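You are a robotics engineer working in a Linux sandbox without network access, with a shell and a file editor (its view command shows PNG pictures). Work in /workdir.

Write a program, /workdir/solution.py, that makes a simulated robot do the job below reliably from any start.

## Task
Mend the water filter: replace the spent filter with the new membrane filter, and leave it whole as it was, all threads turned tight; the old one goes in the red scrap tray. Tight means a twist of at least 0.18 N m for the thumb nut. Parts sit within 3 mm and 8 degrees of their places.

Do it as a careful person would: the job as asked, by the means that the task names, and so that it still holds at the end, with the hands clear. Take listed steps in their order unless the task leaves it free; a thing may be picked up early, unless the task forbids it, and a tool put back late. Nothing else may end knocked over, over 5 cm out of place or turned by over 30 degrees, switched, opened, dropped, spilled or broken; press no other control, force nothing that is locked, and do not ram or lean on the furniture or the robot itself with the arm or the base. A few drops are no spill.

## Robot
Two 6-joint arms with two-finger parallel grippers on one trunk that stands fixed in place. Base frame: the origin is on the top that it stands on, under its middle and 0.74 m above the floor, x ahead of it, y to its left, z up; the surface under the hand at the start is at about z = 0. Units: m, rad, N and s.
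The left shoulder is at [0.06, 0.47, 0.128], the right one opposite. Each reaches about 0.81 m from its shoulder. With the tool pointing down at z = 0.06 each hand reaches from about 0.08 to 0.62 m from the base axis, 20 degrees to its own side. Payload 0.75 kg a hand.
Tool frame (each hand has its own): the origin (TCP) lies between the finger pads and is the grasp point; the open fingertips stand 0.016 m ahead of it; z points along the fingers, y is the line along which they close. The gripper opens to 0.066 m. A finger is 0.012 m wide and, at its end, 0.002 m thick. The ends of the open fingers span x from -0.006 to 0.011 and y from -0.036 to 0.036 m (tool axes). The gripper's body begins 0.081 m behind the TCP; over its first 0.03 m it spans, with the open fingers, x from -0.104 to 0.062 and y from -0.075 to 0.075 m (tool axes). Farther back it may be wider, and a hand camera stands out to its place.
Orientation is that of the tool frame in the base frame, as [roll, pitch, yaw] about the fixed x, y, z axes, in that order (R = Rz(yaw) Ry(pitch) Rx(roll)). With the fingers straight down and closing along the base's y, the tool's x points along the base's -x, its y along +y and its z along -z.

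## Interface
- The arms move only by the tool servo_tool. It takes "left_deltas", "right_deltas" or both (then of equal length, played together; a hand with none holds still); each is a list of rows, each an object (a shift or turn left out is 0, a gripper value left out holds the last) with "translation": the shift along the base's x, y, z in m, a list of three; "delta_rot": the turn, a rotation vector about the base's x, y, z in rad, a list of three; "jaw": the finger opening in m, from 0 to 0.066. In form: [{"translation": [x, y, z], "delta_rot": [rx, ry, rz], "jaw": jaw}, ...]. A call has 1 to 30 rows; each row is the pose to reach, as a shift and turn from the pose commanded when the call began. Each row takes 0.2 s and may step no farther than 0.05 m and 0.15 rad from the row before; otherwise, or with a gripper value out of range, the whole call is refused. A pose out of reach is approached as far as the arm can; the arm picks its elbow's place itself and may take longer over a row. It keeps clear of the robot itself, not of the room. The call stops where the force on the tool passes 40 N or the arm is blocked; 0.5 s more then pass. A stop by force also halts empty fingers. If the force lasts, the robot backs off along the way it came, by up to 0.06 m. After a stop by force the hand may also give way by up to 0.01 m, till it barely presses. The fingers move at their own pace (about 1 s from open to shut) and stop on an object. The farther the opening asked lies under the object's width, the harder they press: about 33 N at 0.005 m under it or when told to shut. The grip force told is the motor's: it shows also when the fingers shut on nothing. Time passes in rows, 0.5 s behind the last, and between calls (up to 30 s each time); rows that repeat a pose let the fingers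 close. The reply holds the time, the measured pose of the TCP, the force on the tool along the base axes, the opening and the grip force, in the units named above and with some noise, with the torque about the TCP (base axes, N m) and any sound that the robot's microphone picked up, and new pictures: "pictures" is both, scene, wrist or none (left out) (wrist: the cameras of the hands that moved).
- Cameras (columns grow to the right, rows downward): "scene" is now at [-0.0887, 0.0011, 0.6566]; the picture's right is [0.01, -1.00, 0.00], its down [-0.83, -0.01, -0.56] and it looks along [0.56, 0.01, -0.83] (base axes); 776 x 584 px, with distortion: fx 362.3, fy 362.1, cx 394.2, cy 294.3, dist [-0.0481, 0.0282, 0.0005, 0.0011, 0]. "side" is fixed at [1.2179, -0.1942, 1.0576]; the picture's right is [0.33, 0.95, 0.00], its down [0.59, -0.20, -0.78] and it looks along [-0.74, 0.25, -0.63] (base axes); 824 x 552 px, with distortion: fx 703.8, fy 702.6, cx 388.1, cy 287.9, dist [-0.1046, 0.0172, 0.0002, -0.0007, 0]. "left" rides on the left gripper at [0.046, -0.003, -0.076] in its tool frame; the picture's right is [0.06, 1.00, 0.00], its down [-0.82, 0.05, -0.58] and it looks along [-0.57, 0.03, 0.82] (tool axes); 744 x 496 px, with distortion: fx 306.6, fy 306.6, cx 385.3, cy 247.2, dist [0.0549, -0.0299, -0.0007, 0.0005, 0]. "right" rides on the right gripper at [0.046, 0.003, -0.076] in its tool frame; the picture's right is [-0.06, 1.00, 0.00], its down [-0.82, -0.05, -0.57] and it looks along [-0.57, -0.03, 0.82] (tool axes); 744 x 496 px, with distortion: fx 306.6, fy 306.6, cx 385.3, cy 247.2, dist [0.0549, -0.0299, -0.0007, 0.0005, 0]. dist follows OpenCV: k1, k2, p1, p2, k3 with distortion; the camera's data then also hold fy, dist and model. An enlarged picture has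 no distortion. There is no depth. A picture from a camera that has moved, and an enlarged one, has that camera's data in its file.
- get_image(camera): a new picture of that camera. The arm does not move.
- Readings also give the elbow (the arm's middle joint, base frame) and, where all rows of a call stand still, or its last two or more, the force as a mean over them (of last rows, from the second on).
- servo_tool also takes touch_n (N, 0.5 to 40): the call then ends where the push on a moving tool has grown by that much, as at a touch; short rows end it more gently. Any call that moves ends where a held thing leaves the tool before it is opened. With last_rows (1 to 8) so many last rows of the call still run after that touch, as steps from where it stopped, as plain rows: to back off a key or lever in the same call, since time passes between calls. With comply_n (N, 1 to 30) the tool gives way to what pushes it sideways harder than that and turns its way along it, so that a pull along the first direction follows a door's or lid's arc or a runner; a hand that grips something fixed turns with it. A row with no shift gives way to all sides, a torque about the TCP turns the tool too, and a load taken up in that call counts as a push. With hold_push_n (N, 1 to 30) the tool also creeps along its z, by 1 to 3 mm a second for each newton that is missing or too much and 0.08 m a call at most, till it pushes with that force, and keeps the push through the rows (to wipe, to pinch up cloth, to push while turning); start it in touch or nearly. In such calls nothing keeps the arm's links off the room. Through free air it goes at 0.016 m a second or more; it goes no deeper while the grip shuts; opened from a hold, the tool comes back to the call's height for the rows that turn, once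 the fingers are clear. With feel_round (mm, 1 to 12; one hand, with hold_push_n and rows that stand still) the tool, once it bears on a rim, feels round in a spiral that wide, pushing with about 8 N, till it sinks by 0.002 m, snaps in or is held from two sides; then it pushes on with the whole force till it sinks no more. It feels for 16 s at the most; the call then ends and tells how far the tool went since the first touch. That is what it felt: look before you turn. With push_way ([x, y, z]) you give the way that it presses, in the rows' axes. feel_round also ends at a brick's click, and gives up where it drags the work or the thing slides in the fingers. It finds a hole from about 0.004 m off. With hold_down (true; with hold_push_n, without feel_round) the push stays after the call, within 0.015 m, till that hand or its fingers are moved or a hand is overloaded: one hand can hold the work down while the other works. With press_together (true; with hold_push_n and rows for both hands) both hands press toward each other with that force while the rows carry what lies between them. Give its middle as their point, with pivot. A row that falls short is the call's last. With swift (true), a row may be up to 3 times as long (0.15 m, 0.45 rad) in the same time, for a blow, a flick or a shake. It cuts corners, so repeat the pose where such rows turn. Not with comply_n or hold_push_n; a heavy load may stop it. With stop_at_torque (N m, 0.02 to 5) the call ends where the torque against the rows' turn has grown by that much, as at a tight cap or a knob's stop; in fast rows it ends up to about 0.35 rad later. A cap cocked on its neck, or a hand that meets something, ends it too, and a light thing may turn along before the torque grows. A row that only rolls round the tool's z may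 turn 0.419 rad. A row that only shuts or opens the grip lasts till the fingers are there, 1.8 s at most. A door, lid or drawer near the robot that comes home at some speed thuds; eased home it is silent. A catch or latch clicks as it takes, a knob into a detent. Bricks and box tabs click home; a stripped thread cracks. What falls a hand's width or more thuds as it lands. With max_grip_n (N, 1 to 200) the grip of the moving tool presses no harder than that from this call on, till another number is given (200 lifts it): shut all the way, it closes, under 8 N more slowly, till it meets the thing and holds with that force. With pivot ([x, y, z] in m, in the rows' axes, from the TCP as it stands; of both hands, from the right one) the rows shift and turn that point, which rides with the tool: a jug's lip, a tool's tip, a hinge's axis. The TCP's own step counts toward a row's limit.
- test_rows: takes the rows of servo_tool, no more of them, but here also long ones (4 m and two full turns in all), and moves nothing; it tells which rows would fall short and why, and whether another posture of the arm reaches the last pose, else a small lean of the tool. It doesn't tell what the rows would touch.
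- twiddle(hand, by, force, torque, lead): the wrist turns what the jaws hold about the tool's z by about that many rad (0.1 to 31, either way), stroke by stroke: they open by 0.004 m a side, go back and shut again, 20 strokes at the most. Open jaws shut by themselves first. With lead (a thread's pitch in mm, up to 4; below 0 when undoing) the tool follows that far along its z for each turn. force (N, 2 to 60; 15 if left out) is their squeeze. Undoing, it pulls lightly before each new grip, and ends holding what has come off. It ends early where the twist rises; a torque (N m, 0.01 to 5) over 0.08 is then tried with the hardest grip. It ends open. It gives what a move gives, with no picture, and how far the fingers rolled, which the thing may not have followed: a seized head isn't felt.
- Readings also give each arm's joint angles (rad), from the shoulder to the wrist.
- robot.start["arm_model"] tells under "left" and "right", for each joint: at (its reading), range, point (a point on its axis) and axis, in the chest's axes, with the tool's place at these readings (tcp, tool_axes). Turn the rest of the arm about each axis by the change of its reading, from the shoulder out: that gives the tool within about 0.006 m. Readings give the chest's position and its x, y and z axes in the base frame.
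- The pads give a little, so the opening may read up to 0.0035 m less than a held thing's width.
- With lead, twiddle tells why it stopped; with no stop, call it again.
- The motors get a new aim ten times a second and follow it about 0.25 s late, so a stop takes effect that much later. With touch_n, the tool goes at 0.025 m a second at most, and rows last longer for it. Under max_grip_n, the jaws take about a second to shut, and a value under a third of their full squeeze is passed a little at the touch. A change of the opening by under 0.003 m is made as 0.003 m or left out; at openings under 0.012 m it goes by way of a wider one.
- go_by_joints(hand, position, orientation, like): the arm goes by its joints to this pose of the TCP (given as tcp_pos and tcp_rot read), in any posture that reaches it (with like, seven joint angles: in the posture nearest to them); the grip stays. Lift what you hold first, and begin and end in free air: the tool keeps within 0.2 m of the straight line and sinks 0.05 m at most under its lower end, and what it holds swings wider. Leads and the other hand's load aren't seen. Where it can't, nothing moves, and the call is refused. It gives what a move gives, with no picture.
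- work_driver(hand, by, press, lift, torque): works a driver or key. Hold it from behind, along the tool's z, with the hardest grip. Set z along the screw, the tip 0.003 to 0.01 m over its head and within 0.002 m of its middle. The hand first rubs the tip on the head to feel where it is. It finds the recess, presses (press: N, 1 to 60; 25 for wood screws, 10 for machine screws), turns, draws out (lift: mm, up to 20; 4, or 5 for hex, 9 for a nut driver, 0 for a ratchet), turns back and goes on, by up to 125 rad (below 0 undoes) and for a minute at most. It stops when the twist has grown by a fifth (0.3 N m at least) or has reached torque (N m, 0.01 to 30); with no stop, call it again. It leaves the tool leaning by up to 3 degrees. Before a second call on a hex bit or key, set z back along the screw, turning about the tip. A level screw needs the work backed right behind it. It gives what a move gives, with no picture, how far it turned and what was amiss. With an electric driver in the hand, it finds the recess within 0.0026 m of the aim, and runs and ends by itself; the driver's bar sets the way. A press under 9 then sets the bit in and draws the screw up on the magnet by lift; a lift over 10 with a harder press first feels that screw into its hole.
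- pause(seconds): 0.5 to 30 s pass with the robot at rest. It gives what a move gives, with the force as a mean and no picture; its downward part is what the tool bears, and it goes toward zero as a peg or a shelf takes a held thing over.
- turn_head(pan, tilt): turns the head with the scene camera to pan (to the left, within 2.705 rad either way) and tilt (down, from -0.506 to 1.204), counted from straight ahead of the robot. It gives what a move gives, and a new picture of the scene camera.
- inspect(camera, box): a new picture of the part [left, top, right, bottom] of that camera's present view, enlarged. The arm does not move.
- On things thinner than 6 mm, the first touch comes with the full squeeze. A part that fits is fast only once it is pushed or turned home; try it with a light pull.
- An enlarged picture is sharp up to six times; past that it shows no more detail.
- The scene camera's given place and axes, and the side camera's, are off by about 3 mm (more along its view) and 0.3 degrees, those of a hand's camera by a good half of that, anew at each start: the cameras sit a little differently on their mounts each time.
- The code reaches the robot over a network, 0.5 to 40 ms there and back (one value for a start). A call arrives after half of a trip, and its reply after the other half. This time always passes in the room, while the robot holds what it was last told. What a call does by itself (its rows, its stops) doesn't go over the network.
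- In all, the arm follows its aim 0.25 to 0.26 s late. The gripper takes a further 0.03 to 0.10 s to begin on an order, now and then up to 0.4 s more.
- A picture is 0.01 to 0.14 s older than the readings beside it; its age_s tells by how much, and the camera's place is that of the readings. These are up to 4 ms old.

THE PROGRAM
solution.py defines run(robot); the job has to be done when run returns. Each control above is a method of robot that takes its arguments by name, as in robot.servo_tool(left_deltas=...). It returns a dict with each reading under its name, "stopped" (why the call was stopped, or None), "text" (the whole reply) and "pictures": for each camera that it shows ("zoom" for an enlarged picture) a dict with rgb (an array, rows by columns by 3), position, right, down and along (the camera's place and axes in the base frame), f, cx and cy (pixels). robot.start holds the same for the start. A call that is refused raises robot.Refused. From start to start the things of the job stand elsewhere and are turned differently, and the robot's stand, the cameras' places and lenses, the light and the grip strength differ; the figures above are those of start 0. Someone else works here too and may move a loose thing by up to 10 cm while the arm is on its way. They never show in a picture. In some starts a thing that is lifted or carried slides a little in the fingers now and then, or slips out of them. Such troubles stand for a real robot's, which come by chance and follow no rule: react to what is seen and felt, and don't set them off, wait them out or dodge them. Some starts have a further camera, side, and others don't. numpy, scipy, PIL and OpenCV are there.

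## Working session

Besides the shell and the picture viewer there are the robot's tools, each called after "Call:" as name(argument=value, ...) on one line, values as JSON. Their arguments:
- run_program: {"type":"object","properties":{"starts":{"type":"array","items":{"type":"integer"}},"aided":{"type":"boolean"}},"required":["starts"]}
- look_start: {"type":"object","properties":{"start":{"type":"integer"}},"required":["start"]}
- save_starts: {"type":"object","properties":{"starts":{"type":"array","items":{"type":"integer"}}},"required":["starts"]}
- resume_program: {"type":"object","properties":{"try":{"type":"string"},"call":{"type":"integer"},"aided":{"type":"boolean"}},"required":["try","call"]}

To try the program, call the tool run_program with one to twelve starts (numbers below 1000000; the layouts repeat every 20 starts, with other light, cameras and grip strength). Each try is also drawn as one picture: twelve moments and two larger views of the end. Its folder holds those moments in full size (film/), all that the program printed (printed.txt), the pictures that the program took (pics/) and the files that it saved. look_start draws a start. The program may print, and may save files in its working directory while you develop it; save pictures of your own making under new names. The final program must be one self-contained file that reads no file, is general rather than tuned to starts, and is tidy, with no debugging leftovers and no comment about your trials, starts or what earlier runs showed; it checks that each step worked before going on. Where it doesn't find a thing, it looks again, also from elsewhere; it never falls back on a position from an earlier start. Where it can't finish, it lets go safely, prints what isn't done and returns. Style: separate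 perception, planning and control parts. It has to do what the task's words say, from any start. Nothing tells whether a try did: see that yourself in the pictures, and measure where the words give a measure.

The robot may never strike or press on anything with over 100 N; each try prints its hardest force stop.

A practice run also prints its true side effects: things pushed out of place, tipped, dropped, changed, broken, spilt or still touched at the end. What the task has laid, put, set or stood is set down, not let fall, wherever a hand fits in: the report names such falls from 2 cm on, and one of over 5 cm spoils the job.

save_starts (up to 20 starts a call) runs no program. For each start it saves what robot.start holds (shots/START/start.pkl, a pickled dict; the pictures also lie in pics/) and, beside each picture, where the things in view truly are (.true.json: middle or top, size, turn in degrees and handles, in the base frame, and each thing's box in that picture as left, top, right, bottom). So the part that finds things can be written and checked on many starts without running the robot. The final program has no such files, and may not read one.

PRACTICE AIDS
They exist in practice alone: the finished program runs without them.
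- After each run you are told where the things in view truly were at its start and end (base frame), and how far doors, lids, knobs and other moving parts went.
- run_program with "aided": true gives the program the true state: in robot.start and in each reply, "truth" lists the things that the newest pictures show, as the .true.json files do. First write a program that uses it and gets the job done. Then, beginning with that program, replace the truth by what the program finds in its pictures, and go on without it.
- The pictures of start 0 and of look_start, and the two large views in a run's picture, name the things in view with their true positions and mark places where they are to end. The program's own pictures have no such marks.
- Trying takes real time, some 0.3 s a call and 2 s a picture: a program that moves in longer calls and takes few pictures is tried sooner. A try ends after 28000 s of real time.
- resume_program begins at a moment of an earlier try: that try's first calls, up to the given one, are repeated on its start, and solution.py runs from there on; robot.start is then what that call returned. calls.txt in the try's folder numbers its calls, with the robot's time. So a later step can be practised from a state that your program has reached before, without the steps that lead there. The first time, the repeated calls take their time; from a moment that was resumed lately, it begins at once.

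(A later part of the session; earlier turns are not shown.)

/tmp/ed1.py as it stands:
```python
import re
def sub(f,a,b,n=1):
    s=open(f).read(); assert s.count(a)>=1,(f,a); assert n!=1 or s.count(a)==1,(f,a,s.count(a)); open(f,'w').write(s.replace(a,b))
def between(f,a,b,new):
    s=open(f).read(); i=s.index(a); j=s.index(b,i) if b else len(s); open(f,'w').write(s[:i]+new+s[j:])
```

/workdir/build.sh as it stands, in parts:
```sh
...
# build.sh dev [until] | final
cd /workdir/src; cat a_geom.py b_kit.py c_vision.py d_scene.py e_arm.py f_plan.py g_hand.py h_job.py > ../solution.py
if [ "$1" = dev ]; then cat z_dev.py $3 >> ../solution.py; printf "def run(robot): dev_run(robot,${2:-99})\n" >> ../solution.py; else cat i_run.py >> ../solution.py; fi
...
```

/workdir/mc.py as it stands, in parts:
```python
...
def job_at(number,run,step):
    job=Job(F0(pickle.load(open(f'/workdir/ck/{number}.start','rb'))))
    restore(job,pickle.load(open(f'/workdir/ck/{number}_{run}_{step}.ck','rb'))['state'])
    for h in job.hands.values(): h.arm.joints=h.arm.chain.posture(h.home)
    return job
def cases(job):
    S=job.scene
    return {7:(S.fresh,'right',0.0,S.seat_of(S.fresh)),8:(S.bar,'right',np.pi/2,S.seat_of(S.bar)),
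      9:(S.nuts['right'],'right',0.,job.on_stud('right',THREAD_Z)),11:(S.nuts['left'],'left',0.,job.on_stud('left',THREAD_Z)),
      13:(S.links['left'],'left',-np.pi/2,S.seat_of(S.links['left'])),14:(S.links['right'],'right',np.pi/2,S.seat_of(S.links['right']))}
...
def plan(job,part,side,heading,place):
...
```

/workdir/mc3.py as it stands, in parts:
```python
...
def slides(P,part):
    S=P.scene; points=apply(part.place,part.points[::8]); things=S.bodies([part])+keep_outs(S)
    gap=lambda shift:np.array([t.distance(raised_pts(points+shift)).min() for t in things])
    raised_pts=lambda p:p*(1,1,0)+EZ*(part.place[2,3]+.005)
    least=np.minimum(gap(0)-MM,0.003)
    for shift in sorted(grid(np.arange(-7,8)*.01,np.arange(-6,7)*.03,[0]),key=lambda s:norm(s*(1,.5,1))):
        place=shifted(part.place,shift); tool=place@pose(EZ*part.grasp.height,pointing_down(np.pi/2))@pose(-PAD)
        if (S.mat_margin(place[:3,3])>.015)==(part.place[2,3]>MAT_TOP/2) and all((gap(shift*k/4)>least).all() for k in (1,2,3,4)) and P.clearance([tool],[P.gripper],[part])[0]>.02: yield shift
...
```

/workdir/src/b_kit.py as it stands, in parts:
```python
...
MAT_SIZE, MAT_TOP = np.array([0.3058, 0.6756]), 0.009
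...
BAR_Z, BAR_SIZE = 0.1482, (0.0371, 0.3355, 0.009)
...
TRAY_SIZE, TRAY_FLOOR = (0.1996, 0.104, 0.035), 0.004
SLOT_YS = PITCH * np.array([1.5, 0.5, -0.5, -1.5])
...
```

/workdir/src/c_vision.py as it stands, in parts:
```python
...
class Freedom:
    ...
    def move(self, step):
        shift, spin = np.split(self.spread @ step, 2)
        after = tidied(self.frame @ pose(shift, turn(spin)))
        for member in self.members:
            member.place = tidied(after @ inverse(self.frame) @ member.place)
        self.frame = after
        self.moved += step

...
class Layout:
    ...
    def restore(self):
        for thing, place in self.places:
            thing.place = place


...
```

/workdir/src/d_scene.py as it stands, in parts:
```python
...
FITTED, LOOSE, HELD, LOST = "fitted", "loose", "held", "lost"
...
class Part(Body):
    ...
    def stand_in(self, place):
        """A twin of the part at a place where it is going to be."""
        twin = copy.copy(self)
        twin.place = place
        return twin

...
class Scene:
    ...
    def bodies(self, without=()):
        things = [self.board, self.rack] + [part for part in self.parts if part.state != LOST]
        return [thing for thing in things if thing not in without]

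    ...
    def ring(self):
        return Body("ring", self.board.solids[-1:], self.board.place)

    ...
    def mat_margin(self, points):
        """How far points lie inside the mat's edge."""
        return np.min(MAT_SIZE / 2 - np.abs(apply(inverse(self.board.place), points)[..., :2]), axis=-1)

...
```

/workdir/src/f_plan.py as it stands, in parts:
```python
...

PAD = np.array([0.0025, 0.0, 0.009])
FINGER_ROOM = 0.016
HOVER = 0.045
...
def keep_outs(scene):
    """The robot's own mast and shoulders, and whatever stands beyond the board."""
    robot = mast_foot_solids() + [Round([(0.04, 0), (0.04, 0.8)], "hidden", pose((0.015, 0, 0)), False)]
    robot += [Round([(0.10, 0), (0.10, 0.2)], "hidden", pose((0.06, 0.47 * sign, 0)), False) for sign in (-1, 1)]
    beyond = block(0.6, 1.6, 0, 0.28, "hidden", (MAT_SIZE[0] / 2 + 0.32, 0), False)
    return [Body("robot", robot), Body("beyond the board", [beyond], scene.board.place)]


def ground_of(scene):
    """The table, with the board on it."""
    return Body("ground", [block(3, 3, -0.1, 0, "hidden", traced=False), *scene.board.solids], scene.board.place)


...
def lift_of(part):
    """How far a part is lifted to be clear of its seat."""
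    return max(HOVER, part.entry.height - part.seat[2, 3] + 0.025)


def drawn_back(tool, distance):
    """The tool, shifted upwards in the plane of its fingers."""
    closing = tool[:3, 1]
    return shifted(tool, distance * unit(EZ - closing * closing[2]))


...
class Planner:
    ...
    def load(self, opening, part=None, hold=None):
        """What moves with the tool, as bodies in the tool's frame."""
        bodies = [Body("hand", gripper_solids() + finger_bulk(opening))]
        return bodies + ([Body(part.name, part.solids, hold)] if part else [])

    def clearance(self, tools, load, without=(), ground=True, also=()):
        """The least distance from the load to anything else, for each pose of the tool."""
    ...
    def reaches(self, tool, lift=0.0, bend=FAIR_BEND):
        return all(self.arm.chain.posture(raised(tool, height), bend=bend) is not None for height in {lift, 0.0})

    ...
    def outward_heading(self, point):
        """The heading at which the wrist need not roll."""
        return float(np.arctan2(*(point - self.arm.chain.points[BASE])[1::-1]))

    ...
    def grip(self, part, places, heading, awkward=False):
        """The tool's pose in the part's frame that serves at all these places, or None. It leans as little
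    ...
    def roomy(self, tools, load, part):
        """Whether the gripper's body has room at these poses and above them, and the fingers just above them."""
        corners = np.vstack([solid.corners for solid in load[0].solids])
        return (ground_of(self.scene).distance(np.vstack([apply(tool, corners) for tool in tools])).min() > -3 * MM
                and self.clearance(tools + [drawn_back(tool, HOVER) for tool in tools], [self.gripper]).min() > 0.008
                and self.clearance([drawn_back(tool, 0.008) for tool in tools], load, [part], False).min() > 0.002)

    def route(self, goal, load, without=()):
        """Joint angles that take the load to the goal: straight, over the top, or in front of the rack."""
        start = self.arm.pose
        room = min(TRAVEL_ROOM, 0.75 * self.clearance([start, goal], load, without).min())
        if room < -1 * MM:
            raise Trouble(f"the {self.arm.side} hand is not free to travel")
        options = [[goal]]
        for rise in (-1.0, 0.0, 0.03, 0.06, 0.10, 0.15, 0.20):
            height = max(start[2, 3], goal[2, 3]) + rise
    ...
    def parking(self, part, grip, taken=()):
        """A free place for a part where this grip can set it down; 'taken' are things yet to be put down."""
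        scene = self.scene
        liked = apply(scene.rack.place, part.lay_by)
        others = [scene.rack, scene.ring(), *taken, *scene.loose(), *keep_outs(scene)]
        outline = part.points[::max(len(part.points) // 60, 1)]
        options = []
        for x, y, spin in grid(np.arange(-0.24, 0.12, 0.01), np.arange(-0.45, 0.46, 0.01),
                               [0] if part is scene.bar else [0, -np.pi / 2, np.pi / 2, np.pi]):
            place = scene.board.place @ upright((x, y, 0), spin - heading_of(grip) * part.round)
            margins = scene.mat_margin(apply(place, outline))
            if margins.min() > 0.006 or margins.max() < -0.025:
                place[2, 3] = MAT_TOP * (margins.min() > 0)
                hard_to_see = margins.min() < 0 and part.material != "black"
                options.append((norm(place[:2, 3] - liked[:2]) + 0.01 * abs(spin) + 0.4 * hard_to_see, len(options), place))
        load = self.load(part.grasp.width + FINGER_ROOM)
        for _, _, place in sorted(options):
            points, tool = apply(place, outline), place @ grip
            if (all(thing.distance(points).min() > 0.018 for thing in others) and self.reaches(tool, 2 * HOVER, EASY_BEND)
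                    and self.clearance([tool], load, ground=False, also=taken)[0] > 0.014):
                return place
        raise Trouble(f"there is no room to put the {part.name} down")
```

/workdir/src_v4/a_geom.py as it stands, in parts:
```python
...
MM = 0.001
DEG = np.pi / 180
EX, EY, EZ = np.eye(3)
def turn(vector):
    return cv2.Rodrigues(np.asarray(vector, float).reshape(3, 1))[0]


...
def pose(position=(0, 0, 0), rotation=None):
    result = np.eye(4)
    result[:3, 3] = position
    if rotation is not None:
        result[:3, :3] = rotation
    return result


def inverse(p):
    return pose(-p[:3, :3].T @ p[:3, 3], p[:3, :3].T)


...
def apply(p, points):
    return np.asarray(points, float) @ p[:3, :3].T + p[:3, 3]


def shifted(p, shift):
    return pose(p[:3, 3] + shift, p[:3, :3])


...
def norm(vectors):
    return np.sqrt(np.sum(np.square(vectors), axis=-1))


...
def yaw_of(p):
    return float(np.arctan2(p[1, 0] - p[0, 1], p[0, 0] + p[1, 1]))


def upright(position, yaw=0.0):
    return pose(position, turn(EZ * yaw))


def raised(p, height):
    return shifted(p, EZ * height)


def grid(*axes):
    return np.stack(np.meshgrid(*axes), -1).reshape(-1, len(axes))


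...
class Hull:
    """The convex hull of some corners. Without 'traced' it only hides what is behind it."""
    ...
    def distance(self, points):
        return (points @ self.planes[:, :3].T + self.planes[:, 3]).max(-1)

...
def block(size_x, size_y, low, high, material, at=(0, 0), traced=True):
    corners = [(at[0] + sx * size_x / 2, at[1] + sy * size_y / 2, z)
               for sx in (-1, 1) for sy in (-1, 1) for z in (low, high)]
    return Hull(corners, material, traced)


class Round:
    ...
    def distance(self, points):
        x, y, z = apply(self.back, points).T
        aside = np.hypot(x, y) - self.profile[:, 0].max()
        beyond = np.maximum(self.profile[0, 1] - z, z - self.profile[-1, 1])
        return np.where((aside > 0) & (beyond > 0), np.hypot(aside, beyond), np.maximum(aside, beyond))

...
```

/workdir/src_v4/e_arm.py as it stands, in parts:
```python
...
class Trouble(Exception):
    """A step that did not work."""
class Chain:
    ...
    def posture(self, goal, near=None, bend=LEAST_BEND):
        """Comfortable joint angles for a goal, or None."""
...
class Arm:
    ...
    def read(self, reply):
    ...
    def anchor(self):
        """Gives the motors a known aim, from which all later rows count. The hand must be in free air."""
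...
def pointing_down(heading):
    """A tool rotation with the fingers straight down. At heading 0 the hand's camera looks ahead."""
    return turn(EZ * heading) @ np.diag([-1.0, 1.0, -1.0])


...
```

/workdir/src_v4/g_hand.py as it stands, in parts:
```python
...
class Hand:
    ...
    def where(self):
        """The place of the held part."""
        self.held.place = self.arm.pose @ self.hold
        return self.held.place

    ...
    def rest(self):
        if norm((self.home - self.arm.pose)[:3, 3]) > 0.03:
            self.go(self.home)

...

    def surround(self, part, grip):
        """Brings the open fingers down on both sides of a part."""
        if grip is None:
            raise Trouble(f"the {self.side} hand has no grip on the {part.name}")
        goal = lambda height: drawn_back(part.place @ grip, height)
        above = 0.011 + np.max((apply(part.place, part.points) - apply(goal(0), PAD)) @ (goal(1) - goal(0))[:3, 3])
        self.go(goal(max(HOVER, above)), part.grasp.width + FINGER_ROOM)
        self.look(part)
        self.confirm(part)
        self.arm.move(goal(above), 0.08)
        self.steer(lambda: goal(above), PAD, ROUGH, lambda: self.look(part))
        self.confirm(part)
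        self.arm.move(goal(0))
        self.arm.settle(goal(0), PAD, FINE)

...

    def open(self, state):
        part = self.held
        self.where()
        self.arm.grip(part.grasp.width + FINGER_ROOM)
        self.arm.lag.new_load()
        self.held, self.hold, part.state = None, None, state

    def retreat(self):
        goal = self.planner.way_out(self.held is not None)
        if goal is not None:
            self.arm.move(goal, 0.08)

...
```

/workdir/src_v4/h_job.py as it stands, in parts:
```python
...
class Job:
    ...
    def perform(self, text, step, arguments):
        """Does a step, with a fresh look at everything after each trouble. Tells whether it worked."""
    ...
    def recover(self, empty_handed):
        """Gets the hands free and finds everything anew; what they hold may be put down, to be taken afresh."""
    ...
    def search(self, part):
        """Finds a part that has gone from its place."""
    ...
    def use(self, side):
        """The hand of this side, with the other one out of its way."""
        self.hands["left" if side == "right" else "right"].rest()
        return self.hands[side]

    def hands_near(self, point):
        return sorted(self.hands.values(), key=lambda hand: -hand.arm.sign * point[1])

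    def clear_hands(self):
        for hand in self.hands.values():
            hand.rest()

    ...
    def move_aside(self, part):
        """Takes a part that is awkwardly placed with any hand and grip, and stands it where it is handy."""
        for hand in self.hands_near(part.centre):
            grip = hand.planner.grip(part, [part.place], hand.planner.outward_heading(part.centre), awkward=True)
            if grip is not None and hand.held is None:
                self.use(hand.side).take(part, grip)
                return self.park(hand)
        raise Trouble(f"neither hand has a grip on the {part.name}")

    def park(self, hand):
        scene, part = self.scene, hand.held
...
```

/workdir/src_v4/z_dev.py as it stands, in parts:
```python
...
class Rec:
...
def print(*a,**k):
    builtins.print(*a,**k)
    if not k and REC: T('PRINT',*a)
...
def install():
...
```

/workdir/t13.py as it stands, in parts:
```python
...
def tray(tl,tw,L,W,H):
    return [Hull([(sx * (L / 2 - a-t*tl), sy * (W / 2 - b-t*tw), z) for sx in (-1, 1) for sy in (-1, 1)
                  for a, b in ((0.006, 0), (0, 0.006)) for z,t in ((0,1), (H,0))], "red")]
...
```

```bash
cd /workdir/src && python3 - <<'E'
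exec(open('/tmp/ed1.py').read())
sub('f_plan.py','''PAD = np.array([0.0025, 0.0, 0.009])
''','''PAD, FINGERTIPS = np.array([0.0025, 0.0, 0.009]), np.array([0.0037, 0.0, 0.0163])
''')
sub('f_plan.py','''    def route(self, goal, load, without=()):''','''    def slides(self, bar):
        """The shifts, shortest first, that take the bar over the top it lies on to where it can be gripped."""
        scene = self.scene
        things = scene.bodies([bar]) + keep_outs(scene)
        outline = apply(raised(bar.place, MM), bar.points[::8])
        gaps = lambda shift: np.array([thing.distance(outline + shift).min() for thing in things])
        least = np.minimum(gaps(0) - 0.5 * MM, 3 * MM)
        tool = bar.place @ pose(EZ * bar.grasp.height, pointing_down(np.pi / 2)) @ pose(-PAD)
        shifts = grid(np.arange(-14, 15) * 0.005, np.arange(-6, 7) * 0.03, [0])
        for shift in sorted(shifts, key=lambda shift: norm(shift * (1, 0.5, 0))):
            if ((scene.mat_margin(bar.centre + shift) > 0.015) == (bar.place[2, 3] > MAT_TOP / 2)
                    and self.clearance([shifted(tool, shift)], [self.gripper], [bar])[0] > 0.016
                    and all(np.all(gaps(shift * share) > least) for share in (0.25, 0.5, 0.75, 1))):
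                yield shift

    def hook(self, bar, shift):
        """The tool's pose in the bar's frame, with the shut fingertips at a hole, that serves for this shift."""
        around = np.arange(0, 360, 45) * DEG
        options = grid(SLOT_YS, around, around, np.arange(0, 40, 5) * DEG)
        for y, heading, way, lean in sorted(options, key=lambda option: option[3] + 3 * abs(option[0])):
            rotation = turn(lean * turn(EZ * way)[:, 0]) @ pointing_down(heading)
            hook = pose((0, y, BAR_SIZE[2]), rotation) @ pose(-FINGERTIPS)
            tools = [bar.place @ hook, shifted(bar.place @ hook, shift)]
            if all(self.reaches(tool, HOVER) for tool in tools) and self.roomy(tools, self.load(0), bar):
                return hook
        return None

    def route(self, goal, load, without=()):''')
sub('g_hand.py','''    def surround(self, part, grip):
        """Brings the open fingers down on both sides of a part."""
''','''    def surround(self, part, grip, shut=False):
        """Brings the open fingers down on both sides of a part, or the shut ones down on it."""
''')
sub('g_hand.py','''max(HOVER, above)), part.grasp.width + FINGER_ROOM)''','''max(HOVER, above)), 0 if shut else part.grasp.width + FINGER_ROOM)''')
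sub('g_hand.py','''    def open(self, state):''','''    def drag(self, bar, hook, shift):
        """Slides the bar, with the shut fingertips pressed lightly into one of its holes."""
        self.surround(bar, hook, shut=True)
        hooked = raised(bar.place @ hook, -0.008)
        self.arm.move(hooked, 0.02, free=False)
        bar.place, bar.state = shifted(bar.place, shift), LOST
        self.arm.move(shifted(hooked, shift), 0.03, free=False)
        self.retreat()

    def open(self, state):''')
sub('h_job.py','''        raise Trouble(f"neither hand has a grip on the {part.name}")

''','''        if part is not self.scene.bar:
            raise Trouble(f"neither hand has a grip on the {part.name}")
        self.drag_bar()

    def drag_bar(self):
        """Drags the bar out of a place where there is no room to grip it."""
        bar, hands = self.scene.bar, self.hands_near(self.scene.bar.centre)
        shift = next(hands[0].planner.slides(bar), None)
        for hand in hands * (shift is not None):
            hook = hand.planner.hook(bar, shift)
            if hook is not None:
                self.use(hand.side).drag(bar, hook, shift)
                hand.rest()
                return self.search(bar)
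        raise Trouble("the clamp bar can be neither gripped nor dragged")

''')
E
cd ..; ./build.sh dev 99; cat > mc4.py <<'E'
exec(open('/workdir/mc.py').read().split("if __name__")[0])
job=job_at(53,'012',11); S=job.scene; part,side,heading,place=cases(job)[11]; h=job.hands['left']; P=h.planner
print(S.board.place[:2,3],S.rack.place[:2,3])
for xy in ((112,357),(126,429)):
    part.place=upright(S.rack.place[:3,3]+np.r_[xy,0]*MM,0); load=P.load(part.grasp.width+FINGER_ROOM); print(xy)
    for way in (0,90,180,270):
      for lean in (-45,-35,-25,25,35,45):
        t=part.place@pose(EZ*part.grasp.height,pointing_down(way*DEG)@turn(-EY*lean*DEG))@pose(-PAD); corners=np.vstack([s.corners for s in load[0].solids])
        print('  ',way,lean,P.reaches(t,HOVER),'%.0f %.0f %.0f'%(ground_of(S).distance(apply(t,corners)).min()*1e3,P.clearance([t,drawn_back(t,HOVER)],[P.gripper]).min()*1e3,P.clearance([drawn_back(t,.008)],load,[part],False)[0]*1e3),end=';')
      print()
E
OMP_NUM_THREADS=1 python3 mc4.py; python3 - <<'E'
import json,glob
for s in range(20):
    t=json.load(open(glob.glob(f'/workdir/shots/{s}/pics/*scene.true.json')[0])); t=t if isinstance(t,list) else t.get('things',t)
    d={x['name']:x for x in t}; b=d['blue kit board']; l=d.get('filter leaflet')
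    print(s,b['centre'][:2],l and (l['centre'],l['size'],l['yaw']))
E
```

```text
[ 0.26641298 -0.00294602] [ 0.27584483 -0.0026959 ]
(112, 357)
   0 -45 True -4 -131 -131;   0 -35 True -4 -133 -133;   0 -25 True -4 -124 -123;   0 25 True -2 -8 -8;   0 35 False -2 -11 -11;   0 45 True -2 -11 -11;
   90 -45 True -0 -23 -23;   90 -35 True 3 -23 -23;   90 -25 True 3 -23 -23;   90 25 True 2 -23 -23;   90 35 True 1 -23 -23;   90 45 True -2 -23 -23;
   180 -45 True -4 -29 -24;   180 -35 False -4 -14 -11;   180 -25 True -4 -11 -11;   180 25 True -2 -91 -91;   180 35 True -2 -117 -117;   180 45 True -2 -121 -125;
   270 -45 True -0 -30 -25;   270 -35 True 3 -23 -23;   270 -25 True 3 -23 -23;   270 25 True 2 -23 -23;   270 35 True 1 -23 -23;   270 45 True 1 -23 -23;
(126, 429)
   0 -45 True -0 -131 -131;   0 -35 True 3 -137 -135;   0 -25 True 3 -134 -137;   0 25 False 2 -21 -21;   0 35 False 1 2 2;   0 45 False 1 7 26;
   90 -45 True -0 -37 -37;   90 -35 True 3 -37 -37;   90 -25 True 3 -37 -37;   90 25 True 2 -37 -37;   90 35 True 1 -37 -37;   90 45 True -2 -37 -37;
   180 -45 False -0 -0 20;   180 -35 False 3 14 14;   180 -25 False 3 -4 -4;   180 25 False 2 -104 -96;   180 35 False 1 -131 -123;   180 45 False 1 -135 -133;
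   270 -45 True -0 -37 -37;   270 -35 True 3 -37 -37;   270 -25 True 3 -37 -37;   270 25 True 2 -37 -37;   270 35 True 1 -37 -37;   270 45 True 1 -37 -37;
0 [0.31, -0.005] ([0.583, 0.344, 0.133], [0.42, 0.193, 0.265], -91.0)
1 [0.26, -0.005] ([0.535, 0.318, 0.133], [0.42, 0.193, 0.265], -91.0)
2 [0.31, -0.005] ([0.565, 0.325, 0.133], [0.42, 0.193, 0.265], -90.0)
3 [0.31, -0.005] ([0.576, 0.331, 0.133], [0.42, 0.193, 0.265], -92.0)
4 [0.31, -0.055] ([0.575, 0.299, 0.133], [0.42, 0.193, 0.265], -88.0)
5 [0.31, -0.005] ([0.574, 0.324, 0.133], [0.42, 0.193, 0.265], -92.0)
6 [0.31, -0.005] ([0.575, 0.345, 0.133], [0.42, 0.193, 0.265], -93.0)
7 [0.31, -0.005] ([0.568, 0.344, 0.133], [0.42, 0.193, 0.265], -91.0)
8 [0.31, -0.005] ([0.581, 0.314, 0.133], [0.42, 0.193, 0.265], -90.0)
9 [0.31, -0.005] ([0.574, 0.324, 0.133], [0.42, 0.193, 0.265], -89.0)
10 [0.31, -0.005] ([0.572, 0.347, 0.133], [0.42, 0.193, 0.265], -89.0)
11 [0.26, -0.005] ([0.521, 0.328, 0.133], [0.42, 0.193, 0.265], -90.0)
12 [0.31, -0.005] ([0.57, 0.321, 0.133], [0.42, 0.193, 0.265], -91.0)
13 [0.26, -0.005] ([0.525, 0.335, 0.133], [0.42, 0.193, 0.265], -87.0)
14 [0.31, -0.005] ([0.578, 0.325, 0.133], [0.42, 0.193, 0.265], -93.0)
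15 [0.31, -0.005] ([0.574, 0.34, 0.133], [0.42, 0.193, 0.265], -89.0)
16 [0.31, -0.005] ([0.581, 0.331, 0.133], [0.42, 0.193, 0.265], -90.0)
17 [0.31, -0.005] ([0.58, 0.315, 0.133], [0.42, 0.193, 0.265], -89.0)
18 [0.31, -0.005] ([0.58, 0.294, 0.133], [0.42, 0.193, 0.265], -90.0)
19 [0.31, -0.005] None
```

```bash
cd /workdir/src && python3 - <<'E'
exec(open('/tmp/ed1.py').read())
sub('f_plan.py','''and whatever stands beyond the board."""''','''and the leaflet that leans back beyond the board."""''')
sub('f_plan.py','''    beyond = block(0.6, 1.6, 0, 0.28, "hidden", (MAT_SIZE[0] / 2 + 0.32, 0), False)
''','''    beyond = Hull([(MAT_SIZE[0] / 2 + x, y, z) for x, z in ((0.005, 0), (0.165, 0.28), (0.6, 0.28), (0.6, 0))
                   for y in (-0.8, 0.8)], "hidden", False)
''')
E
cd ..; ./build.sh dev 99; grep -n "class Hull" -A22 src/a_geom.py | head -40; cat > mc5.py <<'E'
exec(open('/workdir/mc.py').read().split("if __name__")[0])
import collections
rng=np.random.default_rng(0); tally=collections.Counter()
for number in (53,54,64):
    job=job_at(number,'012',6); S=job.scene; tray=S.tray; p0=tray.place; h=job.hands['left']; sp=S.spent; n=0
    g=h.planner.grip(sp,[sp.place],-np.pi/3); h.held,h.hold=sp,inverse(g); sp.state=HELD; h.arm.joints=h.arm.chain.posture(raised(sp.place@g,lift_of(sp))); h.arm.width=.015
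    while n<15:
        a=rng.uniform(0,2*np.pi); d=rng.uniform(.04,.1)
        tray.place=upright(p0[:3,3]+d*np.array([np.cos(a),np.sin(a),0]),yaw_of(p0)+rng.uniform(-30,30)*DEG*(rng.random()<.6))
        pts=apply(tray.place,tray.points)
        if S.mat_margin(tray.centre)<0.003: continue
        if min(b.distance(pts+EZ*.002).min() for b in S.bodies([tray,S.board])+keep_outs(S))<0.004: continue
        n+=1; place=upright(tray.place[:3,3]+EZ*TRAY_FLOOR,yaw_of(h.where()))
        try:
            h.planner.route(raised(place,HOVER)@g,h.load()); r='ok' if h.planner.reaches(place@g) and h.planner.clearance([place@g],[h.planner.gripper])[0]>.005 else 'low'
        except Trouble as t: r=str(t)[:30]
        tally[r]+=1
        if r!='ok': print(number,r,((tray.centre-S.rack.place[:3,3])[:2]*1e3).round())
print(tally)
E
export OMP_NUM_THREADS=1; (timeout 500 python3 mc5.py > /tmp/mc1.txt 2>&1 &); timeout 500 python3 mc.py 11,9,13 25; cat /tmp/mc1.txt
```

```text
115:class Hull:
116-    """The convex hull of some corners. Without 'traced' it only hides what is behind it."""
117-
118-    label = None
119-
120-    def __init__(self, corners, material, traced=True):
121-        self.corners = np.array(corners, float)
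122-        self.material = material
123-        hull = ConvexHull(self.corners)
124-        self.faces = hull.simplices
125-        self.planes = np.unique(np.round(hull.equations, 8), axis=0)
126-        self.middle = (self.corners.min(0) + self.corners.max(0)) / 2
127-        self.radius = norm(self.corners - self.middle).max()
128-        creases = set()
129-        for face, others in enumerate(hull.neighbors if traced else []):
130-            for other in others:
131-                if hull.equations[face, :3] @ hull.equations[other, :3] < 0.999:
132-                    creases.add(tuple(sorted(set(hull.simplices[face]) & set(hull.simplices[other]))))
133-        self.creases = join_samples([line_samples(*self.corners[list(c)]) for c in sorted(creases)])
134-
135-    def edges(self, eye):
136-        return self.creases
137-
11 left thumb nut {'direct': 100}
9 right thumb nut {'direct': 100}
13 left pipe link {'direct': 92, 'aside': 7, 'aside-useless': 1}
    (64, 'aside-useless', [-201.0, 163.0], 6)
Counter({'ok': 45})
```

```bash
cd /workdir && cat > mc6.py <<'E'
exec(open('/workdir/mc.py').read().split("if __name__")[0])
job=job_at(64,'012',13); S=job.scene; part,side,heading,place=cases(job)[13]; h=job.hands['left']
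print('parked',(part.centre-S.rack.place[:3,3])*1e3)
part.place=upright(S.rack.place[:3,3]+np.r_[-201,163,0]*MM,6*DEG)
for h2 in job.hands_near(part.centre):
    g=h2.planner.grip(part,[part.place],h2.planner.outward_heading(part.centre),awkward=True)
    print(h2.side,g)
    if g is None: continue
    part.state=HELD; p=h2.planner.parking(part,g,[S.spent.stand_in(S.tray.place)]+job.bar_room); print((p[:3,3]-S.rack.place[:3,3])*1e3,yaw_of(p)/DEG); 
    part.place=p; part.state=LOOSE; print(h.planner.grip(part,[p],heading) is not None,h.planner.grip(part,[place],heading) is not None,h.planner.grip(part,[p,place],heading) is not None); break
E
cat > mc7.py <<'E'
"""dropped things"""
exec(open('/workdir/mc.py').read().split("if __name__")[0])
import collections,time
rng=np.random.default_rng(0)
for step in map(int,sys.argv[1].split(',')):
    tally=collections.Counter(); bad=[]; t0=time.time()
    for number in (53,54,64,68):
        job=job_at(number,'012',step); S=job.scene; n=0
        part,side,heading,place=cases(job)[step] if step!=6 else (S.spent,'left',-np.pi/3,S.tray.place@pose(EZ*TRAY_FLOOR))
        a,b=(part.centre,place[:3,3]); part.state=LOOSE
        while n<int(sys.argv[2]):
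            c=a+rng.random()*(b-a)+rng.normal(size=3)*.05+(-.05*(step in(6,7)),0,0)
            rest=part.rests[1][0] if rng.random()<(.8 if step in(6,7,13,14) else .2) else np.eye(4)
            p=upright((0,0,0),rng.uniform(-np.pi,np.pi))@rest; part.place=shifted(p,(c-apply(p,part.middle))*(1,1,0))
            m=S.mat_margin(apply(part.place,part.points))
            if m.max()>0 and S.mat_margin(part.centre)<0.003: continue
            part.place=raised(part.place,MAT_TOP*(m.max()>0)); pts=apply(part.place,part.points)
            if min(b_.distance(pts+EZ*.002).min() for b_ in S.bodies([part,S.board])+[S.ring()]+keep_outs(S))<0.001: continue
            n+=1; r=plan(job,part,side,heading,place); tally[r]+=1
            if r not in('direct','aside'): bad.append((number,r,((part.centre-S.rack.place[:3,3])[:2]*1e3).round().tolist(),'stands' if part.stands else part.place[:2,2].round(1).tolist()))
    print(step,part.name,dict(tally),'%.0fs'%(time.time()-t0)); [print('   ',b) for b in bad[:12]]; sys.stdout.flush()
E
export OMP_NUM_THREADS=1; python3 mc6.py; (timeout 520 python3 mc7.py 7,9,6 6 > /tmp/mc1.txt 2>&1 &); timeout 520 python3 mc7.py 14,13,11 6; cat /tmp/mc1.txt
```

```text
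parked [-209.43164491  202.82342608   17.        ]
left [[ 1.80906249e-16  9.84807753e-01 -1.73648178e-01  1.91012995e-03]
 [ 1.00000000e+00 -1.83697020e-16  0.00000000e+00 -2.50000000e-03]
 [-3.18986527e-17 -1.73648178e-01 -9.84807753e-01  3.64328853e-02]
 [ 0.00000000e+00  0.00000000e+00  0.00000000e+00  1.00000000e+00]]
[100.46182294 149.52292959   9.        ] -0.1106062732771874
False True False
14 right pipe link {'aside': 12, 'no grip': 6, 'direct': 4, 'the right hand has no free way to [ 0.19': 1, 'the right hand has no free way to [ 0.17': 1} 87s
    (53, 'no grip', [-137.0, -94.0], [0.5, 0.9])
    (54, 'no grip', [-114.0, -176.0], [0.8, 0.6])
    (54, 'no grip', [-100.0, -134.0], [1.0, -0.2])
    (64, 'no grip', [-150.0, -34.0], [0.9, -0.5])
    (64, 'the right hand has no free way to [ 0.19', [-126.0, -119.0], [0.3, 1.0])
    (68, 'the right hand has no free way to [ 0.17', [-99.0, -136.0], [-0.9, 0.4])
    (68, 'no grip', [-93.0, -238.0], [-0.7, -0.7])
    (68, 'no grip', [-109.0, -287.0], [-0.9, -0.4])
13 left pipe link {'direct': 3, 'aside-useless': 1, 'aside': 8, 'no grip': 10, 'the left hand has no free way to [0.179 ': 1, 'the left hand has no free way to [0.048 ': 1} 140s
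    (53, 'aside-useless', [-95.0, 120.0], 'stands')
    (53, 'no grip', [-223.0, 198.0], [-0.3, -1.0])
    (54, 'no grip', [-113.0, -2.0], [0.9, 0.5])
    (54, 'no grip', [-138.0, 217.0], [0.9, 0.3])
    (54, 'no grip', [-69.0, 185.0], [0.3, -1.0])
    (64, 'no grip', [-87.0, 96.0], [1.0, 0.3])
    (64, 'no grip', [-65.0, 106.0], [1.0, 0.1])
    (64, 'no grip', [-99.0, 96.0], [0.6, 0.8])
    (64, 'no grip', [-237.0, 188.0], [-0.2, -1.0])
    (68, 'the left hand has no free way to [0.179 ', [-137.0, 85.0], [0.1, -1.0])
    (68, 'no grip', [-112.0, 46.0], [0.4, -0.9])
    (68, 'the left hand has no free way to [0.048 ', [-240.0, 197.0], [-0.6, -0.8])
11 left thumb nut {'direct': 15, 'no grip': 7, 'aside': 2} 155s
    (53, 'no grip', [14.0, 191.0], 'stands')
    (54, 'no grip', [5.0, 184.0], 'stands')
    (54, 'no grip', [-47.0, 192.0], 'stands')
    (54, 'no grip', [26.0, 187.0], [-0.8, -0.6])
    (64, 'no grip', [19.0, 186.0], [-0.1, 1.0])
    (64, 'no grip', [0.0, 193.0], 'stands')
    (68, 'no grip', [21.0, 198.0], 'stands')
7 new filter {'direct': 13, 'aside': 6, 'no grip': 5} 66s
    (53, 'no grip', [-86.0, -263.0], [0.2, 1.0])
    (64, 'no grip', [-35.0, -330.0], [-1.0, 0.1])
    (64, 'no grip', [-87.0, -291.0], [0.5, 0.9])
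    (68, 'no grip', [88.0, -229.0], [-0.6, 0.8])
    (68, 'no grip', [68.0, -208.0], [-1.0, -0.2])
9 right thumb nut {'no grip': 4, 'direct': 16, 'aside': 3, 'the right hand has no free way to [ 0.38': 1} 71s
    (53, 'no grip', [-41.0, -194.0], [0.4, 0.9])
    (53, 'no grip', [-97.0, -103.0], [0.3, -1.0])
    (54, 'no grip', [-40.0, -306.0], [0.2, 1.0])
    (54, 'the right hand has no free way to [ 0.38', [52.0, -259.0], [0.3, 0.9])
    (64, 'no grip', [74.0, -160.0], 'stands')
6 spent filter {'direct': 19, 'no grip': 5} 68s
    (53, 'no grip', [-87.0, 133.0], [0.2, -1.0])
    (54, 'no grip', [-74.0, -33.0], [-0.0, -1.0])
    (54, 'no grip', [-77.0, -62.0], [0.0, 1.0])
    (68, 'no grip', [-78.0, -37.0], [0.0, -1.0])
    (68, 'no grip', [-80.0, -63.0], [0.1, 1.0])
```

```bash
cd /workdir/src && python3 - <<'E'
exec(open('/tmp/ed1.py').read())
sub('f_plan.py','np.arange(-0.24, 0.12, 0.01)','np.arange(-0.24, 0.06, 0.01)')
sub('f_plan.py','0.4 * hard_to_see','0.12 * hard_to_see')
sub('f_plan.py','''and self.clearance([tool], load, ground=False, also=taken)[0] > 0.014):''','''and self.clearance([tool, drawn_back(tool, HOVER)], load, ground=False, also=taken).min() > 0.014):''')
E
cat > x_exp.py <<'E'
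_dev_run=dev_run
def dev_run(robot,until=99):
    global REC,JOB
    number=int(os.getcwd().split('start')[-1].split('_')[0])
    if number!=56: return _dev_run(robot,until)
    REC=Rec(robot); install(); now=REC.start
    REC.start=pickle.load(open(f'/workdir/ck/{number}.start','rb')); JOB=job=Job(REC); S=job.scene
    restore(job,pickle.load(open('/workdir/ck/56_012_8.ck','rb'))['state'])
    for h in job.hands.values(): h.arm.read(now); h.arm.anchor()
    S.bar.state=LOST; job.recover(False)
    ok=job.perform('bar',job.fit_bar,()); print('RESULT',ok); job.clear_hands()
E
cd ..; ./build.sh dev 99; export OMP_NUM_THREADS=1; (python3 mock.py 0 4 8 > /tmp/mc1.txt 2>&1 &) ; python3 mock.py 1 13 17; sleep 8; cat /tmp/mc1.txt; grep -h "pipe link err\|left pipe" /tmp/mock_start900013/trace.txt | head -3; grep " go " /tmp/mock_start900000/trace.txt | cut -c1-50 | head -24; ./build.sh dev 99 x_exp.py; sed -n 355,364p runs/012_start56/calls.txt | cut -c1-150
```

```text
The right thumb nut is tight: 0.42 N m.
The left thumb nut is tight: 0.42 N m.
calls 718 clock 952.2000000000438 real 30
1 pictures 136 min elbow 0.58 leans ['10', '10']
The right thumb nut is tight: 0.42 N m.
The left thumb nut is tight: 0.42 N m.
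calls 717 clock 950.7000000000435 real 27
13 pictures 136 min elbow 0.62 leans ['10', '10']
The right thumb nut is tight: 0.42 N m.
The left thumb nut is tight: 0.42 N m.
calls 719 clock 962.3000000000454 real 25
17 pictures 136 min elbow 0.69 leans ['10', '10', '15', '15', '10', '10']
The right thumb nut is tight: 0.42 N m.
The left thumb nut is tight: 0.42 N m.
calls 717 clock 951.7000000000442 real 29
0 pictures 136 min elbow 0.67 leans ['10', '10', '15', '15', '10', '10']
The right thumb nut is tight: 0.42 N m.
The left thumb nut is tight: 0.42 N m.
calls 727 clock 955.9000000000445 real 30
4 pictures 136 min elbow 0.56 leans ['10', '10', '30', '30', '10', '10']
The right thumb nut is tight: 0.42 N m.
The left thumb nut is tight: 0.42 N m.
calls 729 clock 967.1000000000461 real 25
8 pictures 136 min elbow 0.72 leans ['10', '10', '20', '20', '10', '10']
#43 t49 ===== 2 pull the left pipe link off
#46 t59 l look True 0.00/0 corr [0.0 0.0 0.0][0.0 0.0 0.0] | left pipe link:- 0.00/0;
#48 t61 l look True 0.00/0 corr [0.0 0.0 0.0][0.0 0.0 0.0] | left pipe link:- 0.00/0;
#6 t5 l go [1.0 259.8 285.0] miss [-0.4 0.2 1.0][-
#8 t10 l go [-81.2 373.0 298.8] miss [-0.9 0.6 1.2
#10 t15 r go [-0.1 -259.8 284.9] miss [-0.4 -0.2 1
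#12 t20 r go [-81.2 -365.9 298.8] miss [-0.8 -0.5 
#19 t25 r go [-0.2 -60.7 230.8] miss [0.1 0.2 -0.8
#32 t41 r go [-130.2 -267.3 79.1] miss [0.3 0.3 1.
#50 t61 r go [-83.9 -367.5 302.5] miss [1.8 1.0 -2
#51 t67 l go [0.1 60.7 230.8] miss [0.1 -0.2 -0.8]
#64 t82 l go [-149.7 188.3 79.3] miss [0.1 -0.3 1.
#79 t101 l go [0.2 150.1 223.6] miss [0.1 -0.1 -0.
#141 t203 l go [31.8 410.3 67.1] miss [-0.3 0.1 -1
#160 t221 l go [-81.1 373.0 298.9] miss [-0.9 0.5 
#161 t224 r go [0.0 -149.6 220.5] miss [-0.3 -0.4 
#223 t330 r go [31.1 -409.6 65.8] miss [-0.3 -0.0 
#243 t354 r go [0.4 1.5 207.2] miss [-0.4 -0.6 3.8
#256 t369 r go [-119.6 -38.4 72.0] miss [-0.1 -0.2
#268 t383 r go [-80.8 -365.8 298.3] miss [-1.2 -0.
#269 t388 l go [0.2 -32.1 212.0] miss [-0.3 0.5 3.
#282 t404 l go [-9.7 267.3 202.9] miss [-0.3 0.2 1
#297 t420 l go [-81.3 373.1 299.0] miss [-0.8 0.4 
#298 t424 r go [-20.7 -299.3 221.6] miss [0.9 0.7 
#300 t429 r go [-42.4 -235.8 219.2] miss [0.2 0.3 
#302 t433 r go [-8.1 -259.6 201.6] miss [0.1 -0.1 
#311 t444 r go [2.7 -31.0 210.6] miss [-0.3 -0.5 3
355 534.4 s go_by_joints
356 535.1 s servo_tool
357 536.4 s servo_tool
358 538.0 s servo_tool
359 538.7 s go_by_joints
360 543.9 s servo_tool
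361 543.9 s get_image
362 544.3 s get_image
363 544.5 s inspect
364 550.0 s get_image
```

```bash
cd /workdir; ls; cat build.sh; cat x_exp.py src/x_exp.py 2>/dev/null | head -100; wc -l src/*.py; ls runs | tail -30
```

```text
H.py
__pycache__
ba.py
build.sh
ck
dev.py
f1.py
f2.py
kin0.py
mc.py
mc2.py
mc3.py
mc4.py
mc5.py
mc6.py
mc7.py
mock.py
mont.py
pics
plot.py
relook.py
runs
shots
solution.py
src
src_old
src_v1
src_v2
src_v3
src_v4
start0
t1.py
t10.py
t11.py
t12.py
t13.py
t14.py
t15.py
t16.py
t17.py
t18.py
t19.py
t2.py
t20.py
t21.py
t22.py
t23.py
t24.py
t25.py
t26.py
t27.py
t28.py
t3.py
t30.py
t31.py
t32.py
t33.py
t34.py
t4.py
t40.py
t41.py
t42.py
t43.py
t44.py
t45.py
t46.py
t47.py
t48.py
t49.py
t5.py
t50.py
t51.py
t52.py
t53.py
t54.py
t55.py
t56.py
t57.py
t6.py
t7.py
t8.py
t9.py
v
#!/bin/bash
# build.sh dev [until] | final
cd /workdir/src; cat a_geom.py b_kit.py c_vision.py d_scene.py e_arm.py f_plan.py g_hand.py h_job.py > ../solution.py
if [ "$1" = dev ]; then cat z_dev.py $3 >> ../solution.py; printf "def run(robot): dev_run(robot,${2:-99})\n" >> ../solution.py; else cat i_run.py >> ../solution.py; fi
python3 -m py_compile ../solution.py
_dev_run=dev_run
def dev_run(robot,until=99):
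    global REC,JOB
    number=int(os.getcwd().split('start')[-1].split('_')[0])
    if number!=56: return _dev_run(robot,until)
    REC=Rec(robot); install(); now=REC.start
    REC.start=pickle.load(open(f'/workdir/ck/{number}.start','rb')); JOB=job=Job(REC); S=job.scene
    restore(job,pickle.load(open('/workdir/ck/56_012_8.ck','rb'))['state'])
    for h in job.hands.values(): h.arm.read(now); h.arm.anchor()
    S.bar.state=LOST; job.recover(False)
    ok=job.perform('bar',job.fit_bar,()); print('RESULT',ok); job.clear_hands()
   247 src/a_geom.py
   126 src/b_kit.py
   322 src/c_vision.py
   360 src/d_scene.py
   345 src/e_arm.py
   240 src/f_plan.py
   335 src/g_hand.py
   376 src/h_job.py
    11 src/i_run.py
    11 src/x_exp.py
   101 src/z_dev.py
  2474 total
009_start37
010_start1000
010_start1002
010_start2006
010_start3000
010_start3006
011_start40
011_start41
011_start42
011_start43
011_start44
011_start45
011_start46
011_start47
011_start48
011_start49
011_start50
011_start57
012_start52
012_start53
012_start54
012_start55
012_start56
012_start58
012_start59
012_start60
012_start64
012_start67
012_start68
012_start77
```

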